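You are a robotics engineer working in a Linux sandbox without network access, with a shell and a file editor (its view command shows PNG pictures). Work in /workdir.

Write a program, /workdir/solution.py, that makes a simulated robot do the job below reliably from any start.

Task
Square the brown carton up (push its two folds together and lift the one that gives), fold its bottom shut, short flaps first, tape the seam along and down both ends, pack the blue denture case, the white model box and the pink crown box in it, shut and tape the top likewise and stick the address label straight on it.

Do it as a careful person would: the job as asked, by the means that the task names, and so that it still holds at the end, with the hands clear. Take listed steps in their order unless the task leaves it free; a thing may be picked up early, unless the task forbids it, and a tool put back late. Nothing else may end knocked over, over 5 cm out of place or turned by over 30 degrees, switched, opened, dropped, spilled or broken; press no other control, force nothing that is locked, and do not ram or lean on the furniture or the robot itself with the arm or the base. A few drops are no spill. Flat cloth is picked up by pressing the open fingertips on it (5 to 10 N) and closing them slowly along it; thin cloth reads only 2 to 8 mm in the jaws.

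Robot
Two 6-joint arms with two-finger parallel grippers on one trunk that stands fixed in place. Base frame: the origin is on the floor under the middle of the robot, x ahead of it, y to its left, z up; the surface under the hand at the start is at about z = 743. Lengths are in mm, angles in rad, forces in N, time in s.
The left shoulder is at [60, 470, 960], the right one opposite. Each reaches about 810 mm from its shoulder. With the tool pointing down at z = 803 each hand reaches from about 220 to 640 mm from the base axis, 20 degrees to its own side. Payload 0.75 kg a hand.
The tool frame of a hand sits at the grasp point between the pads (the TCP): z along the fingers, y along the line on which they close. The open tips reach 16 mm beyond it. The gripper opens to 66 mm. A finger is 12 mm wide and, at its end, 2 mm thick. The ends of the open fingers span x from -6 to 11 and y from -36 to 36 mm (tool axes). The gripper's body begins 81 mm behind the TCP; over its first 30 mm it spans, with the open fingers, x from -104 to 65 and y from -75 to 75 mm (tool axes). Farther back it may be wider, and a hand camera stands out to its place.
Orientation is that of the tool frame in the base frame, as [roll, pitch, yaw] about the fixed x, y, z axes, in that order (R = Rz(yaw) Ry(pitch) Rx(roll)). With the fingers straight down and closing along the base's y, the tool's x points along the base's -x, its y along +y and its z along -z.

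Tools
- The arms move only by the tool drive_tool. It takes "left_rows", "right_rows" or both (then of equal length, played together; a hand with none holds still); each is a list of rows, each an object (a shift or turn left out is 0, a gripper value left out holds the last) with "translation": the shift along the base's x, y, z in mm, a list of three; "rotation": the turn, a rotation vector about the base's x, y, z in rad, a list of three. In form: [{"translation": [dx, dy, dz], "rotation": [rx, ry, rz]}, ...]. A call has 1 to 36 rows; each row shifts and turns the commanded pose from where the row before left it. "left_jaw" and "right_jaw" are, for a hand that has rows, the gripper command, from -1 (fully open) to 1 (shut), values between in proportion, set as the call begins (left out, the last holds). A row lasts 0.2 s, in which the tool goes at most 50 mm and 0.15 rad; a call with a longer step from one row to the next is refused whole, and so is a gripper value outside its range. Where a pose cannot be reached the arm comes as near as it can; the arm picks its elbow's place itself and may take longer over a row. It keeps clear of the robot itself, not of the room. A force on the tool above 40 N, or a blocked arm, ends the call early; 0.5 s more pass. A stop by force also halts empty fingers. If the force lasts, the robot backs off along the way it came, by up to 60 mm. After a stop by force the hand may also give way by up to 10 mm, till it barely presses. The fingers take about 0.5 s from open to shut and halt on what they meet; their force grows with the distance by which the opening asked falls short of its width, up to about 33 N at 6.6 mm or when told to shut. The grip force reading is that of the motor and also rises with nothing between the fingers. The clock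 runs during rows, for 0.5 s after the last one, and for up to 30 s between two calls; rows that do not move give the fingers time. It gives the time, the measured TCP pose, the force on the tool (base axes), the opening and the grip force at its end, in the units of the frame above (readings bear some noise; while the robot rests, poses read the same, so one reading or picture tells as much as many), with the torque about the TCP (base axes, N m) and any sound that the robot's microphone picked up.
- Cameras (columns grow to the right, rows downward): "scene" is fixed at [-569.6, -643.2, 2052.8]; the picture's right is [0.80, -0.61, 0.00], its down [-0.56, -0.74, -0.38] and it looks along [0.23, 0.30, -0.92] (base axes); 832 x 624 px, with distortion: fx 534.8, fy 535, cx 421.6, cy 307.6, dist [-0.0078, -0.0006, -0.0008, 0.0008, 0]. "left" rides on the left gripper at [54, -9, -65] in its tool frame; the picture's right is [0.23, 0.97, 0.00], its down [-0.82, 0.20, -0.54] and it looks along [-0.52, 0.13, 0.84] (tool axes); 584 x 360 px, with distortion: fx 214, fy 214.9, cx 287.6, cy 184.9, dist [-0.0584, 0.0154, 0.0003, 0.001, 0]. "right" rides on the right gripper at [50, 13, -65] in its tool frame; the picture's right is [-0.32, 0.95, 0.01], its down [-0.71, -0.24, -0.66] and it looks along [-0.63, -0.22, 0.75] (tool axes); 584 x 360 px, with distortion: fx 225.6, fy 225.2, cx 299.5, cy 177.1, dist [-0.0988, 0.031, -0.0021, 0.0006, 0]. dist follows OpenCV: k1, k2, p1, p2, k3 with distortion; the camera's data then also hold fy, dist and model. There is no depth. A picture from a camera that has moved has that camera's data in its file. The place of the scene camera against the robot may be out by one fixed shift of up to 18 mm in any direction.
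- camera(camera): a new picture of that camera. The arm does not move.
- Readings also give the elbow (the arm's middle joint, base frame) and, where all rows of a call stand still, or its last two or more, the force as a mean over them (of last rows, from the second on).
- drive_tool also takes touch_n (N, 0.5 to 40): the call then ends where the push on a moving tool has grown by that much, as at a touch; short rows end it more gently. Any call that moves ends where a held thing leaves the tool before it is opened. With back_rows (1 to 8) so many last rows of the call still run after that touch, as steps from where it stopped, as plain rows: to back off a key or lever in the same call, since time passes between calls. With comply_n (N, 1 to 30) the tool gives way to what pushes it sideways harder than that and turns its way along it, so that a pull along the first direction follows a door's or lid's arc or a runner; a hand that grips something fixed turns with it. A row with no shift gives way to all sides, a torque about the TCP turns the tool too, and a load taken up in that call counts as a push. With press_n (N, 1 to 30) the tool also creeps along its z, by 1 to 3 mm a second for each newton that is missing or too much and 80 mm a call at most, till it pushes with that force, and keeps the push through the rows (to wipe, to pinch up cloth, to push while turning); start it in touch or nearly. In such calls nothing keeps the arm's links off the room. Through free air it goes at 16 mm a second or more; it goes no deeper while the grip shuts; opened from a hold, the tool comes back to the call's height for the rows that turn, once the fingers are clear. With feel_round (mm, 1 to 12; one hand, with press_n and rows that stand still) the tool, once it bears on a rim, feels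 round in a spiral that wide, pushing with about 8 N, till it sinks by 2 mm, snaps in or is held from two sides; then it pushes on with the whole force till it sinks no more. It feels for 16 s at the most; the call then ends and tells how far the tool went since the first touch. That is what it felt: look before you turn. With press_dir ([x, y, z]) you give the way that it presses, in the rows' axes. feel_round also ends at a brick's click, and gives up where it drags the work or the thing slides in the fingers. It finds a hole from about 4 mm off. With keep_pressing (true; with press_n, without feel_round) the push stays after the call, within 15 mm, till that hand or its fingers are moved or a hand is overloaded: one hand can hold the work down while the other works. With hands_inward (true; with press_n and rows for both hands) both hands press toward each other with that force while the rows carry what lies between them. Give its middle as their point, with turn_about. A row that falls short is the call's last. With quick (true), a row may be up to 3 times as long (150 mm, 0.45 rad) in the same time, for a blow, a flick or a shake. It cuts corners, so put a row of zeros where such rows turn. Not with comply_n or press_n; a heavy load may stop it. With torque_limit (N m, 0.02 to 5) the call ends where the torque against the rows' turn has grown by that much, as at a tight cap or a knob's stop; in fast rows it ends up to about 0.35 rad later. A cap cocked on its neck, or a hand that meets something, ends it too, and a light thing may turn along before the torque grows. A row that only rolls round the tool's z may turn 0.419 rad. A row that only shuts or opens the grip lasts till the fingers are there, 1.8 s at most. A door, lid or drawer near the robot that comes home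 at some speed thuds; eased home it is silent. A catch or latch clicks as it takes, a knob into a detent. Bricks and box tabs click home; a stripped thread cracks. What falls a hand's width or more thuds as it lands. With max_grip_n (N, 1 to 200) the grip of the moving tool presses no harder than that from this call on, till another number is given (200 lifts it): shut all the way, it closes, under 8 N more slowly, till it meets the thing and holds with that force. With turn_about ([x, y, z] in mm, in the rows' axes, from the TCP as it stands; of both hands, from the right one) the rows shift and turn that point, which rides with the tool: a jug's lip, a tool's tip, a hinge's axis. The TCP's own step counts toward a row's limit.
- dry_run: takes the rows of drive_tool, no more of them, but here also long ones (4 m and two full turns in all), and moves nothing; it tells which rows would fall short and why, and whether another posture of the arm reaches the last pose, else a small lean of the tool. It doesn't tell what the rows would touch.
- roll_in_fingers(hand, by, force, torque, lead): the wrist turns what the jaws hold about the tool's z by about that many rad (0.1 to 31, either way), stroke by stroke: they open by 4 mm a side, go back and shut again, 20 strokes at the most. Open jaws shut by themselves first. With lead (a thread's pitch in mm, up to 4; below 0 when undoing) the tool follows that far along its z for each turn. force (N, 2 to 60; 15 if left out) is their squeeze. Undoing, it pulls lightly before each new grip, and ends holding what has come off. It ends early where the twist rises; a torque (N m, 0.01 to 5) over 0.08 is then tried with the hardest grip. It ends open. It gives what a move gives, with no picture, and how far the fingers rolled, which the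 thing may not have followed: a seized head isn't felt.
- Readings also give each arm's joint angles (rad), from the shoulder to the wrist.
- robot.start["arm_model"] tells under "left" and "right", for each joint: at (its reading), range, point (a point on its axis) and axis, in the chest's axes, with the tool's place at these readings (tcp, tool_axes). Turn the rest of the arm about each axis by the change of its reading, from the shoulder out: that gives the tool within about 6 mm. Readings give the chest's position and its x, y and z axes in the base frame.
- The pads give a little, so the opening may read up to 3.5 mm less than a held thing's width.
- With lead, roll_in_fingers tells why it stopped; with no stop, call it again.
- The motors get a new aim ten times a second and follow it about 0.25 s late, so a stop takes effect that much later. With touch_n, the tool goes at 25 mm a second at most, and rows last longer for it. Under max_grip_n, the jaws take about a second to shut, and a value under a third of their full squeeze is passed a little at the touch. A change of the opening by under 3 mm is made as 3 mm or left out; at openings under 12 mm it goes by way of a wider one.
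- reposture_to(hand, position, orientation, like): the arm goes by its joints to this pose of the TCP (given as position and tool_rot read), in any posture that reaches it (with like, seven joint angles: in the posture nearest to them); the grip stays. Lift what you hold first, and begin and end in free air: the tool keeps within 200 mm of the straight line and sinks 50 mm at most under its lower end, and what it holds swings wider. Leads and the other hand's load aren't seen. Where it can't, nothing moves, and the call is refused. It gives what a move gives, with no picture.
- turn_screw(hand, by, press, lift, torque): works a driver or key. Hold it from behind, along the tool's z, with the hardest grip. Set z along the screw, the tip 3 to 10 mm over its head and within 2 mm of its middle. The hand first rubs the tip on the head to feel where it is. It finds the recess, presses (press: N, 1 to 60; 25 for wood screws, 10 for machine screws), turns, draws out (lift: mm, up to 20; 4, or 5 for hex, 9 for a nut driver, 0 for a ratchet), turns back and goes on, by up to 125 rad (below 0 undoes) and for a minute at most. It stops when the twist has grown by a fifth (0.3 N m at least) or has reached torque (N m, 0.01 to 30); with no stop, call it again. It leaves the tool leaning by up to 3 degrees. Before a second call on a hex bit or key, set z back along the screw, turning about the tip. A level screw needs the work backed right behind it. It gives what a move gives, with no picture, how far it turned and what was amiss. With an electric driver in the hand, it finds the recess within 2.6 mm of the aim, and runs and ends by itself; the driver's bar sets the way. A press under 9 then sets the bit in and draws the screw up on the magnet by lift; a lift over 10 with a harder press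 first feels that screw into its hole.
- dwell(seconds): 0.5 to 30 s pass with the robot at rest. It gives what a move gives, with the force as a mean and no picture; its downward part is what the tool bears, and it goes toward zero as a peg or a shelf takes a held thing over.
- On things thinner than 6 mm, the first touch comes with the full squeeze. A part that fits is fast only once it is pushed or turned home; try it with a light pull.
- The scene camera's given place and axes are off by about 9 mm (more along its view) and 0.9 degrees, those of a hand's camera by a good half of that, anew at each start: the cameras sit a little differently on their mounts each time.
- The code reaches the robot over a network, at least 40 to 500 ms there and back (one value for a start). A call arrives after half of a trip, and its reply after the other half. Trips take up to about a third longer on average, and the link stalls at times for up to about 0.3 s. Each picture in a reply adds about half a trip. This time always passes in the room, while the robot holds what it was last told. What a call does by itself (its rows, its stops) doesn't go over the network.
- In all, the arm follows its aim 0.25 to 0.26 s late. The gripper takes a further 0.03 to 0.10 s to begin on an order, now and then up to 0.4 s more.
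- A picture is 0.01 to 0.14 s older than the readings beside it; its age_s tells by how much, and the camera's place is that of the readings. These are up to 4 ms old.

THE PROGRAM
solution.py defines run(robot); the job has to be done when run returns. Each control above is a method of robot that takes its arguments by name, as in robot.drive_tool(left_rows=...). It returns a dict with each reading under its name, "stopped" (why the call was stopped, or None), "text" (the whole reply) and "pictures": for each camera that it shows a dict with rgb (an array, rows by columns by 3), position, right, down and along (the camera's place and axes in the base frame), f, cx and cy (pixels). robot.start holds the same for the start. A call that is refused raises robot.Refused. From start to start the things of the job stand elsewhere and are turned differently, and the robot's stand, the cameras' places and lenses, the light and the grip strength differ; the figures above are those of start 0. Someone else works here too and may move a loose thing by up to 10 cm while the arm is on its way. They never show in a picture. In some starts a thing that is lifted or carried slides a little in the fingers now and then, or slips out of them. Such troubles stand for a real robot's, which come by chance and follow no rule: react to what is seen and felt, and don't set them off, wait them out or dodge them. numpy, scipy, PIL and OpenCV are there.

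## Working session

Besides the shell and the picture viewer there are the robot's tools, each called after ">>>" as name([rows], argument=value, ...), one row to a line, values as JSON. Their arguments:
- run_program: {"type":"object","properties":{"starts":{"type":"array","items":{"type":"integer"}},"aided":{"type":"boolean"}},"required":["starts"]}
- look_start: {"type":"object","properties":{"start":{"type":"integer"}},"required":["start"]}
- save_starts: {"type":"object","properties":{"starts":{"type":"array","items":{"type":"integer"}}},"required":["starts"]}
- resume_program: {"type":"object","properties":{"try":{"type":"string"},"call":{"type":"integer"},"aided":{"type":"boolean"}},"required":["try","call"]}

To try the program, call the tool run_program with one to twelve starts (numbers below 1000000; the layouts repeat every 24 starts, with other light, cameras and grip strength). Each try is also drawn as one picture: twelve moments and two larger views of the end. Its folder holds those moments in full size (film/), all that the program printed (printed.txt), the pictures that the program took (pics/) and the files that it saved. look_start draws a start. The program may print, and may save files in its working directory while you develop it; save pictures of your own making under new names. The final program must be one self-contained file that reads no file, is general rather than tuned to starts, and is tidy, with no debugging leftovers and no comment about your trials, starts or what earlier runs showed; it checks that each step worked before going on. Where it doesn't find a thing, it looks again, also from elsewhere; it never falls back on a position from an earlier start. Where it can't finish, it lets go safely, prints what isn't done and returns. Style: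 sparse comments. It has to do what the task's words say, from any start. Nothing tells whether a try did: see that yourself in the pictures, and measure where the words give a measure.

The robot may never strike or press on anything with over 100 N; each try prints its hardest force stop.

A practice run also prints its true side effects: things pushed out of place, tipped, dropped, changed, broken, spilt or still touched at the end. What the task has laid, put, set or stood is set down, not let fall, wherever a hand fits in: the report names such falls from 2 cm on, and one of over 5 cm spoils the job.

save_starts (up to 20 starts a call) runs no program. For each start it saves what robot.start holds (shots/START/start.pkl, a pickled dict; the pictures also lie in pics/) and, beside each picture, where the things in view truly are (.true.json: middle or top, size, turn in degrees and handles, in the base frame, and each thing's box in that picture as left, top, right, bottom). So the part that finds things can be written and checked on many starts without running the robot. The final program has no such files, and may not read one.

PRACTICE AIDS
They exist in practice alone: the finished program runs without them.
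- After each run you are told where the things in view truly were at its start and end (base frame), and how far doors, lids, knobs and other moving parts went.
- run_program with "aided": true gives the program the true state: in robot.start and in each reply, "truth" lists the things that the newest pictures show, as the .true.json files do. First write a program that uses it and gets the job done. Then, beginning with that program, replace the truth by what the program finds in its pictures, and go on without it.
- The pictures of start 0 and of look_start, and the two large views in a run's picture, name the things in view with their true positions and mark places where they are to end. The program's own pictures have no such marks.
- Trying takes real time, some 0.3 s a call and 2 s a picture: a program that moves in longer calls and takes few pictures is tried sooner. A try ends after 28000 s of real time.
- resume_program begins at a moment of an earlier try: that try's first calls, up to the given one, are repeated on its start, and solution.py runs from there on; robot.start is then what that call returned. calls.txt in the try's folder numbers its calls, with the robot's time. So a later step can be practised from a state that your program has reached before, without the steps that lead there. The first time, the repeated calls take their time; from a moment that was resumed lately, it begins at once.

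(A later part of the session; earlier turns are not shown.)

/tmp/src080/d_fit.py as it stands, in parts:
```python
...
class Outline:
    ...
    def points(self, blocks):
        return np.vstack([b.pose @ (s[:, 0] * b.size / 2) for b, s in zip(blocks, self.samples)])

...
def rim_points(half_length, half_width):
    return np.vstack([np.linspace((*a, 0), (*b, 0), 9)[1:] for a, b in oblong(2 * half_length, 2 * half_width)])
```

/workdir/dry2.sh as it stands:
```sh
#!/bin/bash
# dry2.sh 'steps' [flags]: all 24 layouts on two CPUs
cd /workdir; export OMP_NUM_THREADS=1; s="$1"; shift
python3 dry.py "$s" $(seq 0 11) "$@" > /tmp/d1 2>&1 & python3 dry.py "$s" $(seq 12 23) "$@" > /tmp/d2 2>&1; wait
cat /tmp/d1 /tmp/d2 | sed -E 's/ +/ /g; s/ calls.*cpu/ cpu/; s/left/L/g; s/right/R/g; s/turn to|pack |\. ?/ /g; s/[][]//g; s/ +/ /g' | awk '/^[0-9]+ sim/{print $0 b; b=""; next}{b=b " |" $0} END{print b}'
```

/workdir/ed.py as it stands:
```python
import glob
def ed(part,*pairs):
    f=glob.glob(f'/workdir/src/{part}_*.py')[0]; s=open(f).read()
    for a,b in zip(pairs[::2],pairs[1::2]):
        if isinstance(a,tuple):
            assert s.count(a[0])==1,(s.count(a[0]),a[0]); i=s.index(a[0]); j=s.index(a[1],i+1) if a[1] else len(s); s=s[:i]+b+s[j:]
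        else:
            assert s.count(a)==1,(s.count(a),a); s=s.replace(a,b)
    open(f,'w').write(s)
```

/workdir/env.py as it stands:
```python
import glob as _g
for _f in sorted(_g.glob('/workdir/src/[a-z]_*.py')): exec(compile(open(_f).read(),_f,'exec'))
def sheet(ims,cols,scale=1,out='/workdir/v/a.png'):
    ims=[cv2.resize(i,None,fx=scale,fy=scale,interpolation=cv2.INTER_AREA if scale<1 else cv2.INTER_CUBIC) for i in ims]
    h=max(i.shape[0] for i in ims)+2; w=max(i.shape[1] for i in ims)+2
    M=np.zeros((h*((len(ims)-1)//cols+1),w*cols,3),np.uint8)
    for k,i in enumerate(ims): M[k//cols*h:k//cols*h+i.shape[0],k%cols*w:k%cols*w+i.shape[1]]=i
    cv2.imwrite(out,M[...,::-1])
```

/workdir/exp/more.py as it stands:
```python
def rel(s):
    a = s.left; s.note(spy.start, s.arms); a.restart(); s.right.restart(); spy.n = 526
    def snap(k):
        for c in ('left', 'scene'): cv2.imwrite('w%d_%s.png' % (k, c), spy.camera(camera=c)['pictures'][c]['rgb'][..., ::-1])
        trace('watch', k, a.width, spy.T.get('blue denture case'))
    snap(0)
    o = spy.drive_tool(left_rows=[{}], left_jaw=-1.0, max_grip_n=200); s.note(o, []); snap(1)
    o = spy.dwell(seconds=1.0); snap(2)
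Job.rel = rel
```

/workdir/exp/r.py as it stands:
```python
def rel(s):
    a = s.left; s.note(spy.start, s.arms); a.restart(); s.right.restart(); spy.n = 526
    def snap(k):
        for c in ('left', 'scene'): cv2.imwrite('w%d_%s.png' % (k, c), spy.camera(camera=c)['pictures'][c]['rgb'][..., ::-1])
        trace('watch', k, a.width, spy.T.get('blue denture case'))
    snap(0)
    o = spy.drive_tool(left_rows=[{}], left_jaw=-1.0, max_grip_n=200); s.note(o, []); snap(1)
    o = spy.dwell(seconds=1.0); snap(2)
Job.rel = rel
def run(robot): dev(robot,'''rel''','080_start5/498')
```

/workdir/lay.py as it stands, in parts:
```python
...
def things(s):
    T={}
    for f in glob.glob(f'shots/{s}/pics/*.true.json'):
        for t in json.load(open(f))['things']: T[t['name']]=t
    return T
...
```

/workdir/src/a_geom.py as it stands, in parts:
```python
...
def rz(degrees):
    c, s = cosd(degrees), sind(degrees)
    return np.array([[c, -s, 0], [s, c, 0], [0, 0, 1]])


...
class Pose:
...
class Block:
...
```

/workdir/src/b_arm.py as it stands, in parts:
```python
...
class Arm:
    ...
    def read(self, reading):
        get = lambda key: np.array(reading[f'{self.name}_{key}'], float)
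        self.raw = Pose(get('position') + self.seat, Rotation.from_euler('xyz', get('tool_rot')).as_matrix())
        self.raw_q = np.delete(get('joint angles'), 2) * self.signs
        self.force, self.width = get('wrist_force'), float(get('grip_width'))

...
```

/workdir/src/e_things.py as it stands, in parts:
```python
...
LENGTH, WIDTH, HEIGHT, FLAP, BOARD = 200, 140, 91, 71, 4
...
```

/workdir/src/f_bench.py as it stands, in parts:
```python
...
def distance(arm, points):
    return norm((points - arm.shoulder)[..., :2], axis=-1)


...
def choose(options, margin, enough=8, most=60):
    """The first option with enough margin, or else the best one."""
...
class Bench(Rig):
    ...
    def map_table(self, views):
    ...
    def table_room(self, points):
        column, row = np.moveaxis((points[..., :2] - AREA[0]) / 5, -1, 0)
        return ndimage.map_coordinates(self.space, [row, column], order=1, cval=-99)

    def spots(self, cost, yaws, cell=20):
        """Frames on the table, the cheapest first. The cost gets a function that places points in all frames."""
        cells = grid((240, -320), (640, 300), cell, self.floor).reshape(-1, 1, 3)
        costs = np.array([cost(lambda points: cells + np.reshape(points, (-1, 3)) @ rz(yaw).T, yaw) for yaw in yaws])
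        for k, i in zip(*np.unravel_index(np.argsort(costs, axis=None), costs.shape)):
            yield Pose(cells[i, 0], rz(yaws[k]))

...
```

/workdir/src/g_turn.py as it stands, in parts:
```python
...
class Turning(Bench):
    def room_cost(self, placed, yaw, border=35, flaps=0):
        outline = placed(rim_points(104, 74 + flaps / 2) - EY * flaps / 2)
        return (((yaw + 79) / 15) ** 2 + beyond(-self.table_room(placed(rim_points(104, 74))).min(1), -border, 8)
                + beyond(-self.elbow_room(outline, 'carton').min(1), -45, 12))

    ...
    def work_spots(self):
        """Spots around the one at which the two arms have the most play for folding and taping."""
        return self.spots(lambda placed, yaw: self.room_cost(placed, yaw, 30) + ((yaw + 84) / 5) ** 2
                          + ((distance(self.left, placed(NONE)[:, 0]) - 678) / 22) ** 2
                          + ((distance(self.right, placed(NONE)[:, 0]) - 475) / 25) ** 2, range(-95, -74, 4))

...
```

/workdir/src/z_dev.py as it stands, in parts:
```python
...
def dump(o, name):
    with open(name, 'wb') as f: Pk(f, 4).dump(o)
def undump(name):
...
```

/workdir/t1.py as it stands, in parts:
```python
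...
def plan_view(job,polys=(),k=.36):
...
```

>>> resume_program(try="080_start5", call=526, aided=true)

```text
start 5: the program ran to its end; ended at 978 s after 8 calls; force stops 0; side effects: wj case is still touched; picture: runs/081_start5/film.png
truly, at the start (base frame, mm): brown carton middle [443.0, -34.0, 748.0], turned -87.0 degrees; blue denture case middle [515.0, 136.0, 766.0], turned -106.0 degrees; brown carton inside top [403.0, -36.0, 819.0], turned -87.0 degrees; white model box middle [394.0, 172.0, 771.0], turned -88.0 degrees; pink crown box middle [593.0, 104.0, 759.0], turned -155.0 degrees; address label middle [688.0, 146.0, 821.0], turned -74.0 degrees; new pink lower denture middle [555.0, 370.0, 756.0], turned -56.0 degrees; brown carton left wall middle [441.0, -4.0, 754.0], turned to 2.0 degrees (shut 90.0, open 0.0); brown carton left bottom flap middle [364.0, -8.0, 754.0], turned to 0.0 degrees (shut 90.0, open 0.0); brown carton left top flap middle [519.0, 0.0, 754.0], turned to 0.0 degrees (shut 90.0, open 0.0); brass thumb nut middle [630.0, 479.0, 860.0], turned -104.0 degrees; brown carton front bottom flap middle [362.0, -38.0, 748.0], turned to 0.0 degrees (shut 90.0, open 0.0); brown carton back bottom flap middle [369.0, -178.0, 757.0], turned to 0.0 degrees (shut 90.0, open 0.0); label feeder middle [713.0, 153.0, 783.0], turned -74.0 degrees; brown carton front top flap middle [524.0, -30.0, 748.0], turned to 0.0 degrees (shut 90.0, open 0.0); brown carton right bottom flap middle [374.0, -207.0, 750.0], turned to -0.0 degrees (shut 90.0, open 0.0)
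truly, at the end (base frame, mm): brown carton middle [491.0, -227.0, 793.0], turned -82.0 degrees; blue denture case middle [335.0, 7.0, 765.0], turned -120.0 degrees; white model box middle [394.0, 172.0, 771.0], turned -88.0 degrees; pink crown box middle [593.0, 104.0, 759.0], turned -155.0 degrees; address label middle [688.0, 146.0, 821.0], turned -74.0 degrees; brown carton left wall middle [406.0, -136.0, 793.0], turned to 89.6 degrees (shut 90.0, open 0.0); brown carton left top flap middle [406.0, -136.0, 871.0], turned to -0.0 degrees (shut 90.0, open 0.0); brown carton left bottom flap middle [411.0, -171.0, 752.0], turned to 89.9 degrees (shut 90.0, open 0.0); brown carton back wall middle [349.0, -247.0, 793.0], turned to 90.4 degrees (shut 90.0, open 0.0); brown carton back bottom flap middle [385.0, -242.0, 748.0], turned to 90.2 degrees (shut 90.0, open 0.0); brown carton right top flap middle [435.0, -338.0, 871.0], turned to 0.0 degrees (shut 90.0, open 0.0); brown carton front bottom flap middle [456.0, -232.0, 748.0], turned to 90.2 degrees (shut 90.0, open 0.0); brown carton back top flap middle [350.0, -247.0, 875.0], turned to 1.0 degrees (shut 90.0, open 0.0); brown carton front top flap middle [491.0, -227.0, 875.0], turned to 0.1 degrees (shut 90.0, open 0.0); white felt cone middle [403.0, -551.0, 770.0], turned 63.0 degrees; brown carton right wall middle [435.0, -338.0, 793.0], turned to 89.6 degrees (shut 90.0, open 0.0)
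truly, parts that move: brown carton left wall turns from 90 (shut) to 0 (open) degrees: 2 at the start, 2 to 135 on the way, 89.6 at the end; brown carton left bottom flap turns from 90 (shut) to 0 (open) degrees: 0 at the start, 0 to 110.5 on the way, 89.9 at the end; brown carton left top flap turns from 90 (shut) to 0 (open) degrees: 0 at the start, 0 to 0 on the way, -0 at the end; brown carton front bottom flap turns from 90 (shut) to 0 (open) degrees: 0 at the start, 0 to 90.3 on the way, 90.2 at the end; brown carton back bottom flap turns from 90 (shut) to 0 (open) degrees: 0 at the start, 0 to 90.3 on the way, 90.2 at the end; brown carton front top flap turns from 90 (shut) to 0 (open) degrees: 0 at the start, -0.9 to 2.4 on the way, 0.1 at the end; brown carton right bottom flap turns from 90 (shut) to 0 (open) degrees: -0 at the start, -0 to 104.4 on the way, 89.9 at the end; brown carton back wall turns from 90 (shut) to 0 (open) degrees: 178 at the start, 45 to 178 on the way, 90.4 at the end
```

```bash
cd /workdir; cut -c1-260 runs/081_start5/log.txt; cat > /tmp/f.py <<'E'
exec(open('env.py').read())
rd=lambda f: cv2.imread(f)[...,::-1]
sheet([rd('runs/081_start5/w%d_left.png'%k) for k in (0,2)],2)
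E
python3 /tmp/f.py
```

```text
#498 rel:2439 L tip -252,-47,-69 lag 51,-23,206 push 0,0,0 F 1,0,3 w57 R tip 221,-156,199 lag -168,38,11 push 0,0,0 F -2,-4,-5 w66
#528 > watch 0 57.4 {'name': 'blue denture case', 'centre': [339.0, 7.0, 766.0], 'size': [84.0, 58.0, 41.0], 'yaw': -120.0, 'tilt': 0, 'foot_top_z': [746.0, 787.0]}
#531 > watch 1 66.0 {'name': 'blue denture case', 'centre': [335.0, 7.0, 765.0], 'size': [84.0, 58.0, 41.0], 'yaw': -120.0, 'tilt': 13, 'foot_top_z': [735.0, 794.0]}
#534 > watch 2 66.0 {'name': 'blue denture case', 'centre': [335.0, 7.0, 765.0], 'size': [84.0, 58.0, 41.0], 'yaw': -120.0, 'tilt': 13, 'foot_top_z': [735.0, 794.0]}
#534 > == rel cpu 1
```

View /workdir/v/a.png

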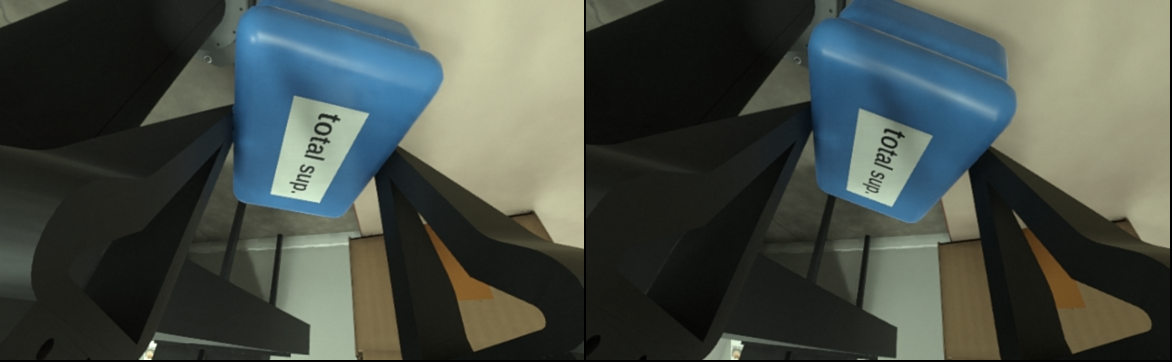

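```bash
cd /workdir && export OMP_NUM_THREADS=1; rm exp/more.py; cat > /tmp/f.py <<'E'
exec(open('t1.py').read())
job=undump('runs/080_start5/498.pkl')[0]
o=Pose((340,5,job.floor),rz(-120))@rim_points(41,28); print(job.table_room(o).round())
ims=[plan_view(job,[(o,(255,0,0))])]
job=undump('data/j6.pkl'); o=Pose((290,80,job.floor),rz(0))@rim_points(41,28); print(job.table_room(o).round())
ims.append(plan_view(job,[(o,(255,0,0))]))
sheet(ims,2)
E
python3 /tmp/f.py
```

```text
[37. 45. 55. 64. 74. 76. 72. 69. 20. 17. 16. 17. 19. 21. 24. 29. 24. 30. 38. 37. 31. 27. 26. 22. 63. 56. 49. 42. 36. 29. 23. 17.]
[11. 12. 12. 13. 17. 15.  8. -6. 56. 49. 42. 35. 28. 21. 14.  7. 17. 26. 36. 46. 56. 65. 64. 63. -6. -6. -6.  3.  3.  3.  4.  8.]
```

View /workdir/v/a.png

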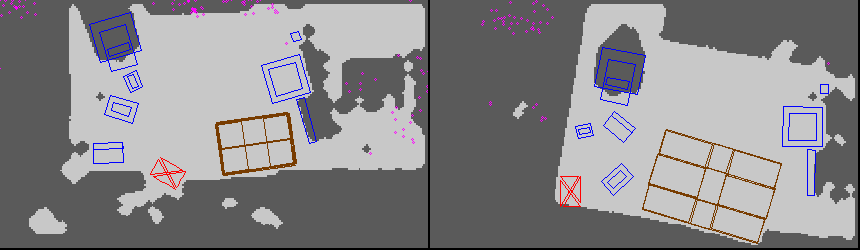

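```bash
cd /workdir && export OMP_NUM_THREADS=1; cat prep2.py; ls runs/*/views.pkl | wc -l; ls data | tr '\n' ' '; python3 - <<'E'
from ed import ed
ed('f',('        free = (bare > 0.35 * seen) |','        self.space = 5'),'''        bare, covered = bare > 0.35 * seen, np.min([block.distance(points) for block in covers], axis=0) < 12
        free = ndimage.binary_opening(ndimage.binary_closing(bare | covered, iterations=2), iterations=2)
        yaw = max(range(-30, 31), key=lambda a: straight_edge(points[~covered] @ rz(a)[:, 0], bare[~covered])[1])
        for depth in (points @ rz(yaw)[:, 0], points @ -rz(yaw)[:, 1]):
            free &= depth > straight_edge(depth[~covered], bare[~covered])[0]
''','''class Bench(Rig):''','''def straight_edge(depth, inside):
    """The depth at which the points change most sharply from outside to inside, and how many of them do."""
    counts, edges = np.histogram(depth, np.arange(-500, 501, 5), weights=inside - 0.5)
    steps = np.convolve(counts, np.repeat((1, -1), 3), 'valid')
    return edges[steps.argmax() + 3], steps.max()


class Bench(Rig):''')
E
```

```text
"""data/sN.pkl -> data/jN.pkl (a Job after its survey)"""
exec(open('env.py').read())
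for s in sys.argv[1:]:
    rig,views,T,P=undump(f'data/s{s}.pkl')
    class F: start=pickle.load(open(f'shots/{s}/start.pkl','rb'))
    job=Job(F); job.left,job.right=job.arms=rig.arms; job.tour=lambda k:views[2:]; calibrate=lambda *a:P; V=View; View=lambda r,a,p:views[a.side<0]
    job.survey(); View=V; del job.tour; job.robot=None; dump(job,f'data/j{s}.pkl')
54
j0.pkl j1.pkl j10.pkl j11.pkl j12.pkl j13.pkl j14.pkl j15.pkl j16.pkl j17.pkl j18.pkl j19.pkl j2.pkl j20.pkl j21.pkl j22.pkl j23.pkl j3.pkl j4.pkl j5.pkl j6.pkl j7.pkl j8.pkl j9.pkl s0.pkl s1.pkl s10.pkl s11.pkl s14.pkl s17.pkl s2.pkl s20.pkl s3.pkl s4.pkl s5.pkl s6.pkl s7.pkl s8.pkl s9.pkl 
```

```bash
cd /workdir && export OMP_NUM_THREADS=1; cat > t10.py <<'E'
"""re-maps the table from the newest views.pkl of each layout; -w writes the map into data/jN.pkl"""
exec(open('t1.py').read())
import glob
ims=[]
for s in range(24):
    f=sorted(glob.glob('runs/*_start%d/views.pkl'%s))[-1]
    job,views,T,_=undump(f); job.map_table(views); old=undump('data/j%d.pkl'%s)
    im=plan_view(job,k=.2); cv2.putText(im,str(s),(2,130),0,.5,(255,255,0)); ims.append(im)
    if '-w' in sys.argv: old.space=job.space; dump(old,'data/j%d.pkl'%s)
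sheet(ims,6)
E
time python3 t10.py
```

```text
real	0m10.852s
user	0m9.820s
sys	0m0.642s
```

View /workdir/v/a.png

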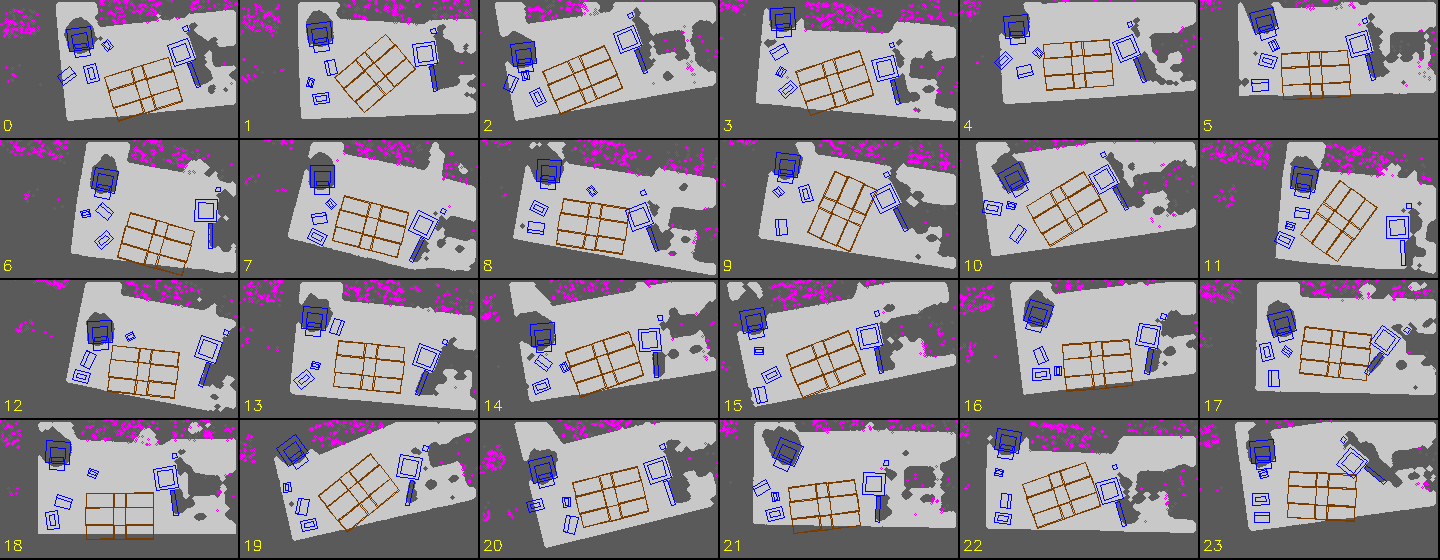

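```bash
cd /workdir && export OMP_NUM_THREADS=1; python3 t10.py -w; python3 - <<'E'
from ed import ed
ed('k','''        spot, margin = choose(self.spots(cost, range(0, 360, 20), 25),
                              lambda s: m''','''        spots = (spot for spot in self.spots(cost, range(0, 360, 20), 25) if self.table_room(spot.p[None])[0] > 25)
        spot, margin = choose(spots, lambda s: m''')
E
./dry2.sh "$(cut -d' ' -f2- ALL) finish" -p | sed -E 's/ sim [0-9]+s cpu [0-9]+ [0-9]//' | cut -c1-250
```

```text
0 | 380 -160 -87 3 | 360 -180 -82 16 | 380 -200 -82 9 | blue R 22 -1 1 13 | pink R 28 -1 0 1 10 | relay white L 10 290 5 23 | white R 22 1 1 29 | slide 380 -120 -83 0 26 | label 35 90 22
1 | 360 -120 -83 8 | 360 -160 -88 12 | 380 -200 -82 10 | blue R 22 -1 1 25 | white R 28 1 1 10 | pink R 34 -1 0 1 13 | slide 380 -120 -83 2 23 | label 35 90 24
2 | 400 -120 -83 10 | 380 -100 -76 12 | 380 -200 -82 10 | relay blue L 10 315 5 11 | blue R 16 -1 1 17 | relay white L 10 315 5 10 | white R 16 1 1 16 | relay pink L 22 315 5 14 | pink R 22 -1 0 1 20 | slide 400 -120 -83 -101 25 | label 35 90 38
3 | 380 -120 -83 11 | 380 -120 -94 2 | 360 -140 -94 7 | relay blue L 10 340 80 8 | blue R 28 -1 1 14 | relay white L 10 340 80 10 | white R 28 1 1 16 | relay pink L 10 315 80 16 | pink R 10 -1 0 1 22 | slide 380 -120 -83 -16 19 | label 35 90 31
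4 | 420 -140 -83 11 | 420 -140 -82 8 | 420 -160 -82 10 | relay blue L 0 365 30 10 | blue R 3 -1 1 16 | relay white L 22 365 30 10 | white R 10 1 1 16 | relay pink L 22 340 55 16 | pink R 22 -1 0 1 22 | label 35 90 31
5 | relay blue L 10 490 155 14 | relay blue L 10 490 155 14 | relay blue L 10 490 155 14 | 440 -140 -83 4 | 420 -120 -88 9 | 440 -240 -82 1 | relay blue L 10 390 5 29 | blue R 22 -1 1 35 | relay white L 10 390 5 35 | white R 22 1 1 41 | relay pink L 
6 | relay blue L 33 515 30 7 | relay white R 22 290 80 -11 | 380 -140 -83 14 | 380 -140 -82 9 | 400 -240 -82 10 | white R 22 -1 1 16 | relay blue L 22 315 5 13 | blue R 22 1 1 37 | pink R 28 1 0 1 10 | slide 380 -160 -87 -127 20 | label 28 -90 11
7 | 380 -120 -87 6 | 400 -160 -76 7 | 380 -160 -82 6 | blue R 22 -1 1 16 | relay white L 10 340 55 15 | white R 22 1 1 21 | relay pink L 22 315 30 16 | pink R 22 -1 0 1 22 | label 35 90 31
8 | 380 -120 -83 13 | 400 -80 -70 1 | CL R room 3 at 16  | 400 0 -94 5 | blue L 22 -1 1 9 | white L 22 1 1 11 | pink R 16 -1 0 1 14 | slide 380 -120 -87 -136 16 | label 35 90 40
9 | 400 -140 -83 14 | 380 -120 -88 13 | 360 -180 -94 10 | relay white L 10 340 30 9 | white R 16 -1 1 15 | relay blue L 45 340 30 8 | blue R 16 1 1 14 | relay pink L 10 340 30 10 | pink R 22 1 0 1 16 | slide 400 -120 -83 2 29 | label 35 90 40
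10 | 400 -120 -83 11 | 400 -100 -82 10 | 400 0 -82 10 | blue L 22 -1 1 18 | white L 22 1 1 23 | pink L 22 -1 0 1 17 | slide 400 -80 -75 -340 14 | label 35 90 27
11 | 320 -140 -87 11 | 340 -200 -88 7 | 400 -240 -82 10 | blue R 22 -1 1 15 | white R 3 1 1 7 | pink R 22 -1 0 1 17 | slide 380 -160 -87 -125 22 | label 28 -90 10
12 | 380 -160 -83 12 | 360 -220 -82 6 | 380 -220 -70 8 | blue R 28 1 1 5 | pink R 22 1 0 1 17 | relay white L 10 340 5 18 | white R 22 -1 1 36 | slide 380 -180 -87 -267 19 | label 35 -90 15
13 | 380 -120 -83 11 | 380 -120 -82 8 | 320 -140 -82 9 | relay blue L 10 290 55 13 | blue R 10 -1 1 19 | pink R 22 -1 0 1 9 | relay white L 65 290 55 10 | white R 10 1 1 16 | slide 380 -120 -83 -4 22 | label 35 90 40
14 | 400 -120 -83 10 | 360 -140 -82 9 | 360 -140 -82 10 | relay blue L 10 290 55 11 | blue R 10 -1 1 17 | pink R 10 -1 0 1 4 | relay white L 12 290 55 17 | white R 22 1 1 23 | slide 420 -120 -75 -2 17 | label 35 90 40
15 | 380 -100 -79 11 | 360 -60 -88 10 | 400 20 -82 10 | blue L 22 -1 1 11 | white L 22 1 1 22 | pink L 22 -1 0 1 14 | slide 380 -100 -83 -339 24 | label 35 90 40
16 | relay pink L 0 515 130 10 | 380 -120 -83 10 | 380 -180 -88 1 | 380 -220 -82 9 | blue R 10 -1 1 6 | white R 34 1 1 10 | relay pink L 10 315 5 16 | pink R 22 -1 0 1 22 | slide 380 -120 -87 -117 21 | label 35 90 37
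17 | 380 -140 -83 14 | 380 -140 -88 9 | 340 -200 -94 8 | relay blue L 10 340 5 21 | blue R 22 -1 1 28 | pink R 22 -1 0 1 15 | relay white L 10 315 30 31 | white R 22 1 1 37 | slide 400 -120 -83 6 20 | label 42 -90 9
18 | 380 -120 -83 10 | 360 -140 -82 9 | 340 -140 -82 10 | relay blue L 10 315 55 8 | blue R 34 -1 1 14 | relay white L 10 315 55 15 | white R 22 1 1 21 | relay pink L 33 290 55 15 | pink R 16 -1 0 1 21 | slide 380 -120 -83 -4 23 | label 35 90 40
19 | 400 -120 -83 9 | 380 -120 -76 12 | 400 -220 -82 10 | relay blue L 22 315 5 29 | blue R 22 -1 1 35 | relay white L 10 315 5 34 | white R 22 1 1 40 | relay pink L 10 315 5 16 | pink R 22 -1 0 1 22 | slide 400 -120 -83 -118 28 | label 35 90 14
20 | 380 -160 -83 13 | 380 -180 -82 9 | 380 -200 -82 10 | white R 22 -1 1 33 | relay blue L 10 265 30 12 | blue R 22 1 1 24 | pink R 22 1 0 1 15 | slide 380 -120 -83 2 22 | label 35 90 39
21 | 400 -120 -83 9 | 380 -40 -94 8 | 380 0 -94 9 | blue L 22 -1 1 12 | white L 22 1 1 15 | pink L 22 -1 0 1 14 | slide 400 -100 -83 -134 21 | label 35 90 12
22 | 380 -100 -79 8 | 360 -40 -94 4 | 340 -80 -94 -1 | CL R room 32 at 0 ('tape ', -1, '14/17') | relay blue L 10 340 130 9 | blue R 34 -1 1 15 | pink L 28 -1 0 1 5 | relay white L 10 315 155 9 | white R 34 1 1 15 | slide 380 -80 -83 -351 14 | label 
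23 | 400 -120 -83 8 | 400 -120 -82 9 | 400 -220 -82 10 | relay blue L 10 340 5 29 | blue R 22 -1 1 35 | relay white L 10 340 5 24 | white R 22 1 1 30 | relay pink L 22 340 5 9 | pink R 22 -1 0 1 15 | slide 420 -120 -87 -120 18 | label 35 90 33
```

```bash
cd /workdir && export OMP_NUM_THREADS=1; python3 - <<'E'
from ed import ed
ed('y',('            if choose(self.work_spots(), margin, 15, 30)[1] >= 15:','            box = choose(sorted'),'''            boxes = {box.name: self.things.pop(box.name) for box in self.boxes}
            best, cleared = choose(self.work_spots(), margin, 18, 30)
            self.things.update(boxes)
            if choose(self.work_spots(), margin, 13, 30)[1] >= min(cleared - 5, 13):
                return
            wanted = [Block(best, (LENGTH + 100, WIDTH, 200))]
''')
ed('g','self.room_cost(placed, yaw, 30)','self.room_cost(placed, yaw, 24)','def room_cost(self, placed, yaw, border=35, flaps=0)','def room_cost(self, placed, yaw, border, flaps=0)')
E
python3 dry.py "$(cut -d' ' -f2- ALL) finish" 5 6 16 22 3 8 -p | grep -v 'pack [bwp]' | cut -c1-150;  python3 dry.py clear_space $(seq 0 23) -p | grep -A1 relay
```

```text
   turn to [ 440. -140.] -83 4
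   turn to [ 440. -120.] -82 9
   turn to [ 440. -240.] -82 1
   pack relay blue  left 10 [390.   5.] 29
   pack relay white left 10 [390.   5.] 35
   pack relay pink  left 33 [390.   5.] 16
   turn to slide [ 420. -140.] -91 -227 13
   label 35 -90 10
5 sim 1188s calls 532 pics 115 cpu 16.4
   pack relay blue  left 33 [515.  30.] 7
   pack relay white right 22 [290.  80.] -11
   turn to [ 380. -140.] -83 14
   turn to [ 380. -140.] -82 9
   turn to [ 400. -240.] -82 10
   pack relay blue  left 22 [315.   5.] 13
   turn to slide [ 380. -160.] -87 -127 20
   label 28 -90 11
6 sim 1232s calls 528 pics 115 cpu 15.4
   pack relay pink  left 0 [515. 130.] 10
   turn to [ 380. -120.] -83 10
   turn to [ 380. -180.] -88 1
   turn to [ 380. -220.] -82 9
   pack relay pink  left 10 [315.   5.] 16
   turn to slide [ 380. -120.] -87 -117 21
   label 35 90 37
16 sim 1153s calls 491 pics 109 cpu 12.0
   turn to [ 380. -100.] -79 8
   turn to [360. -40.] -94 4
   turn to [340. -80.] -94 -1
   CL right room 32 at 0 [('tape ', -1, '14/17')]
   pack relay blue  left 10 [340. 130.] 9
   pack relay white left 10 [315. 155.] 9
   turn to slide [380. -80.] -83 -351 14
   label 35 90 24
22 sim 1177s calls 510 pics 111 cpu 24.8
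   turn to [ 380. -120.] -83 11
   turn to [ 380. -120.] -94 2
   turn to [ 360. -140.] -94 7
   pack relay blue  left 10 [340.  80.] 8
   pack relay white left 10 [340.  80.] 10
   pack relay pink  left 10 [315.  80.] 16
   turn to slide [ 380. -120.] -83 -16 19
   label 35 90 31
3 sim 1221s calls 534 pics 115 cpu 17.9
   turn to [ 380. -120.] -83 13
   turn to [400. -80.] -70 1
   CL right room 3 at 16 []
   turn to [400.   0.] -94 5
   turn to slide [ 380. -120.] -87 -136 16
   label 35 90 40
8 sim 1085s calls 470 pics 103 cpu 19.1
   pack relay blue  left 33 [515.  30.] 7
   pack relay white right 22 [290.  80.] -11
6 sim 87s calls 38 pics 8 cpu 4.9
--
   pack relay pink  left 0 [515. 130.] 10
16 sim 40s calls 16 pics 4 cpu 2.3
```

```bash
cd /workdir && wc -l src/*.py && cat go.sh mk.sh tr.sh lg.sh && ./go.sh "$(cat ALL) finish" && wc solution.py
```

```text
   218 src/a_geom.py
   379 src/b_arm.py
    99 src/base0.py
   178 src/c_view.py
   130 src/d_fit.py
   215 src/e_things.py
   187 src/f_bench.py
   116 src/g_turn.py
   126 src/h_square.py
   117 src/i_fold.py
   266 src/j_tape.py
   227 src/k_pack.py
   103 src/l_label.py
    93 src/y_job.py
    93 src/z_dev.py
  2547 total
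#!/bin/sh
# go.sh 'steps' [state] : builds a dev solution
cd /workdir; ( [ -f exp/more.py ] && cat exp/more.py; echo "def run(robot): dev(robot,'''$1''','$2')" ) > exp/r.py; ./mk.sh r
#!/bin/sh
# mk.sh [exp]: builds solution.py from src/[a-y]_*.py (+ dev harness and an experiment)
cd /workdir; cat src/[a-y]_*.py > solution.py
[ -n "$1" ] && cat src/z_dev.py exp/$1.py >> solution.py
python3 -m py_compile solution.py
#!/bin/bash
# tr.sh run starts(comma list or *) [pattern]: trace lines of the runs
cd /workdir; for s in ${2//,/ }; do [ "$2" = all ] && s='*'; for d in runs/$1_start$s; do echo "## ${d#runs/}"; grep -E '^#[0-9]+ (>|REFUSED|   stopped)' $d/log.txt | grep -E "${3:-.}" | sed 's/^#//; s/ > / /; s/; the commanded.*//; s/(the readings.*//; s/see carton/c/' | cut -c1-150; done; done
#!/bin/bash
# lg.sh run start from to : log lines of these calls
awk -v a=$3 -v b=$4 '{n=substr($1,2)+0; if(n>=a&&n<=b) print substr($0,2,170)}' /workdir/runs/$1_start$2/log.txt
  2449  15118 125391 solution.py
```

```bash
cd /workdir && tail -3 solution.py && ls runs | tail -5
```

```text
    c, h = job.right.pose.inv() @ vec(*t['centre']), job.right.pose.inv() @ vec(*t['handles'][0]); d = c - h
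    return 'true swing %.0f pry %.0f h %s' % (deg(np.arctan2(d[2], -d[0])), deg(np.arcsin(d[1] / norm(d)) - np.arctan2(17, 93)), h.round())
def run(robot): dev(robot,'''survey clear_space square stand_on_top keep_in_reach fold_flaps keep_in_reach tape lay_on_side stand_upright pack keep_in_reach fold_flaps keep_in_reach tape stick_label finish''','')
080_start23
080_start5
080_start6
080_start8
081_start5
```

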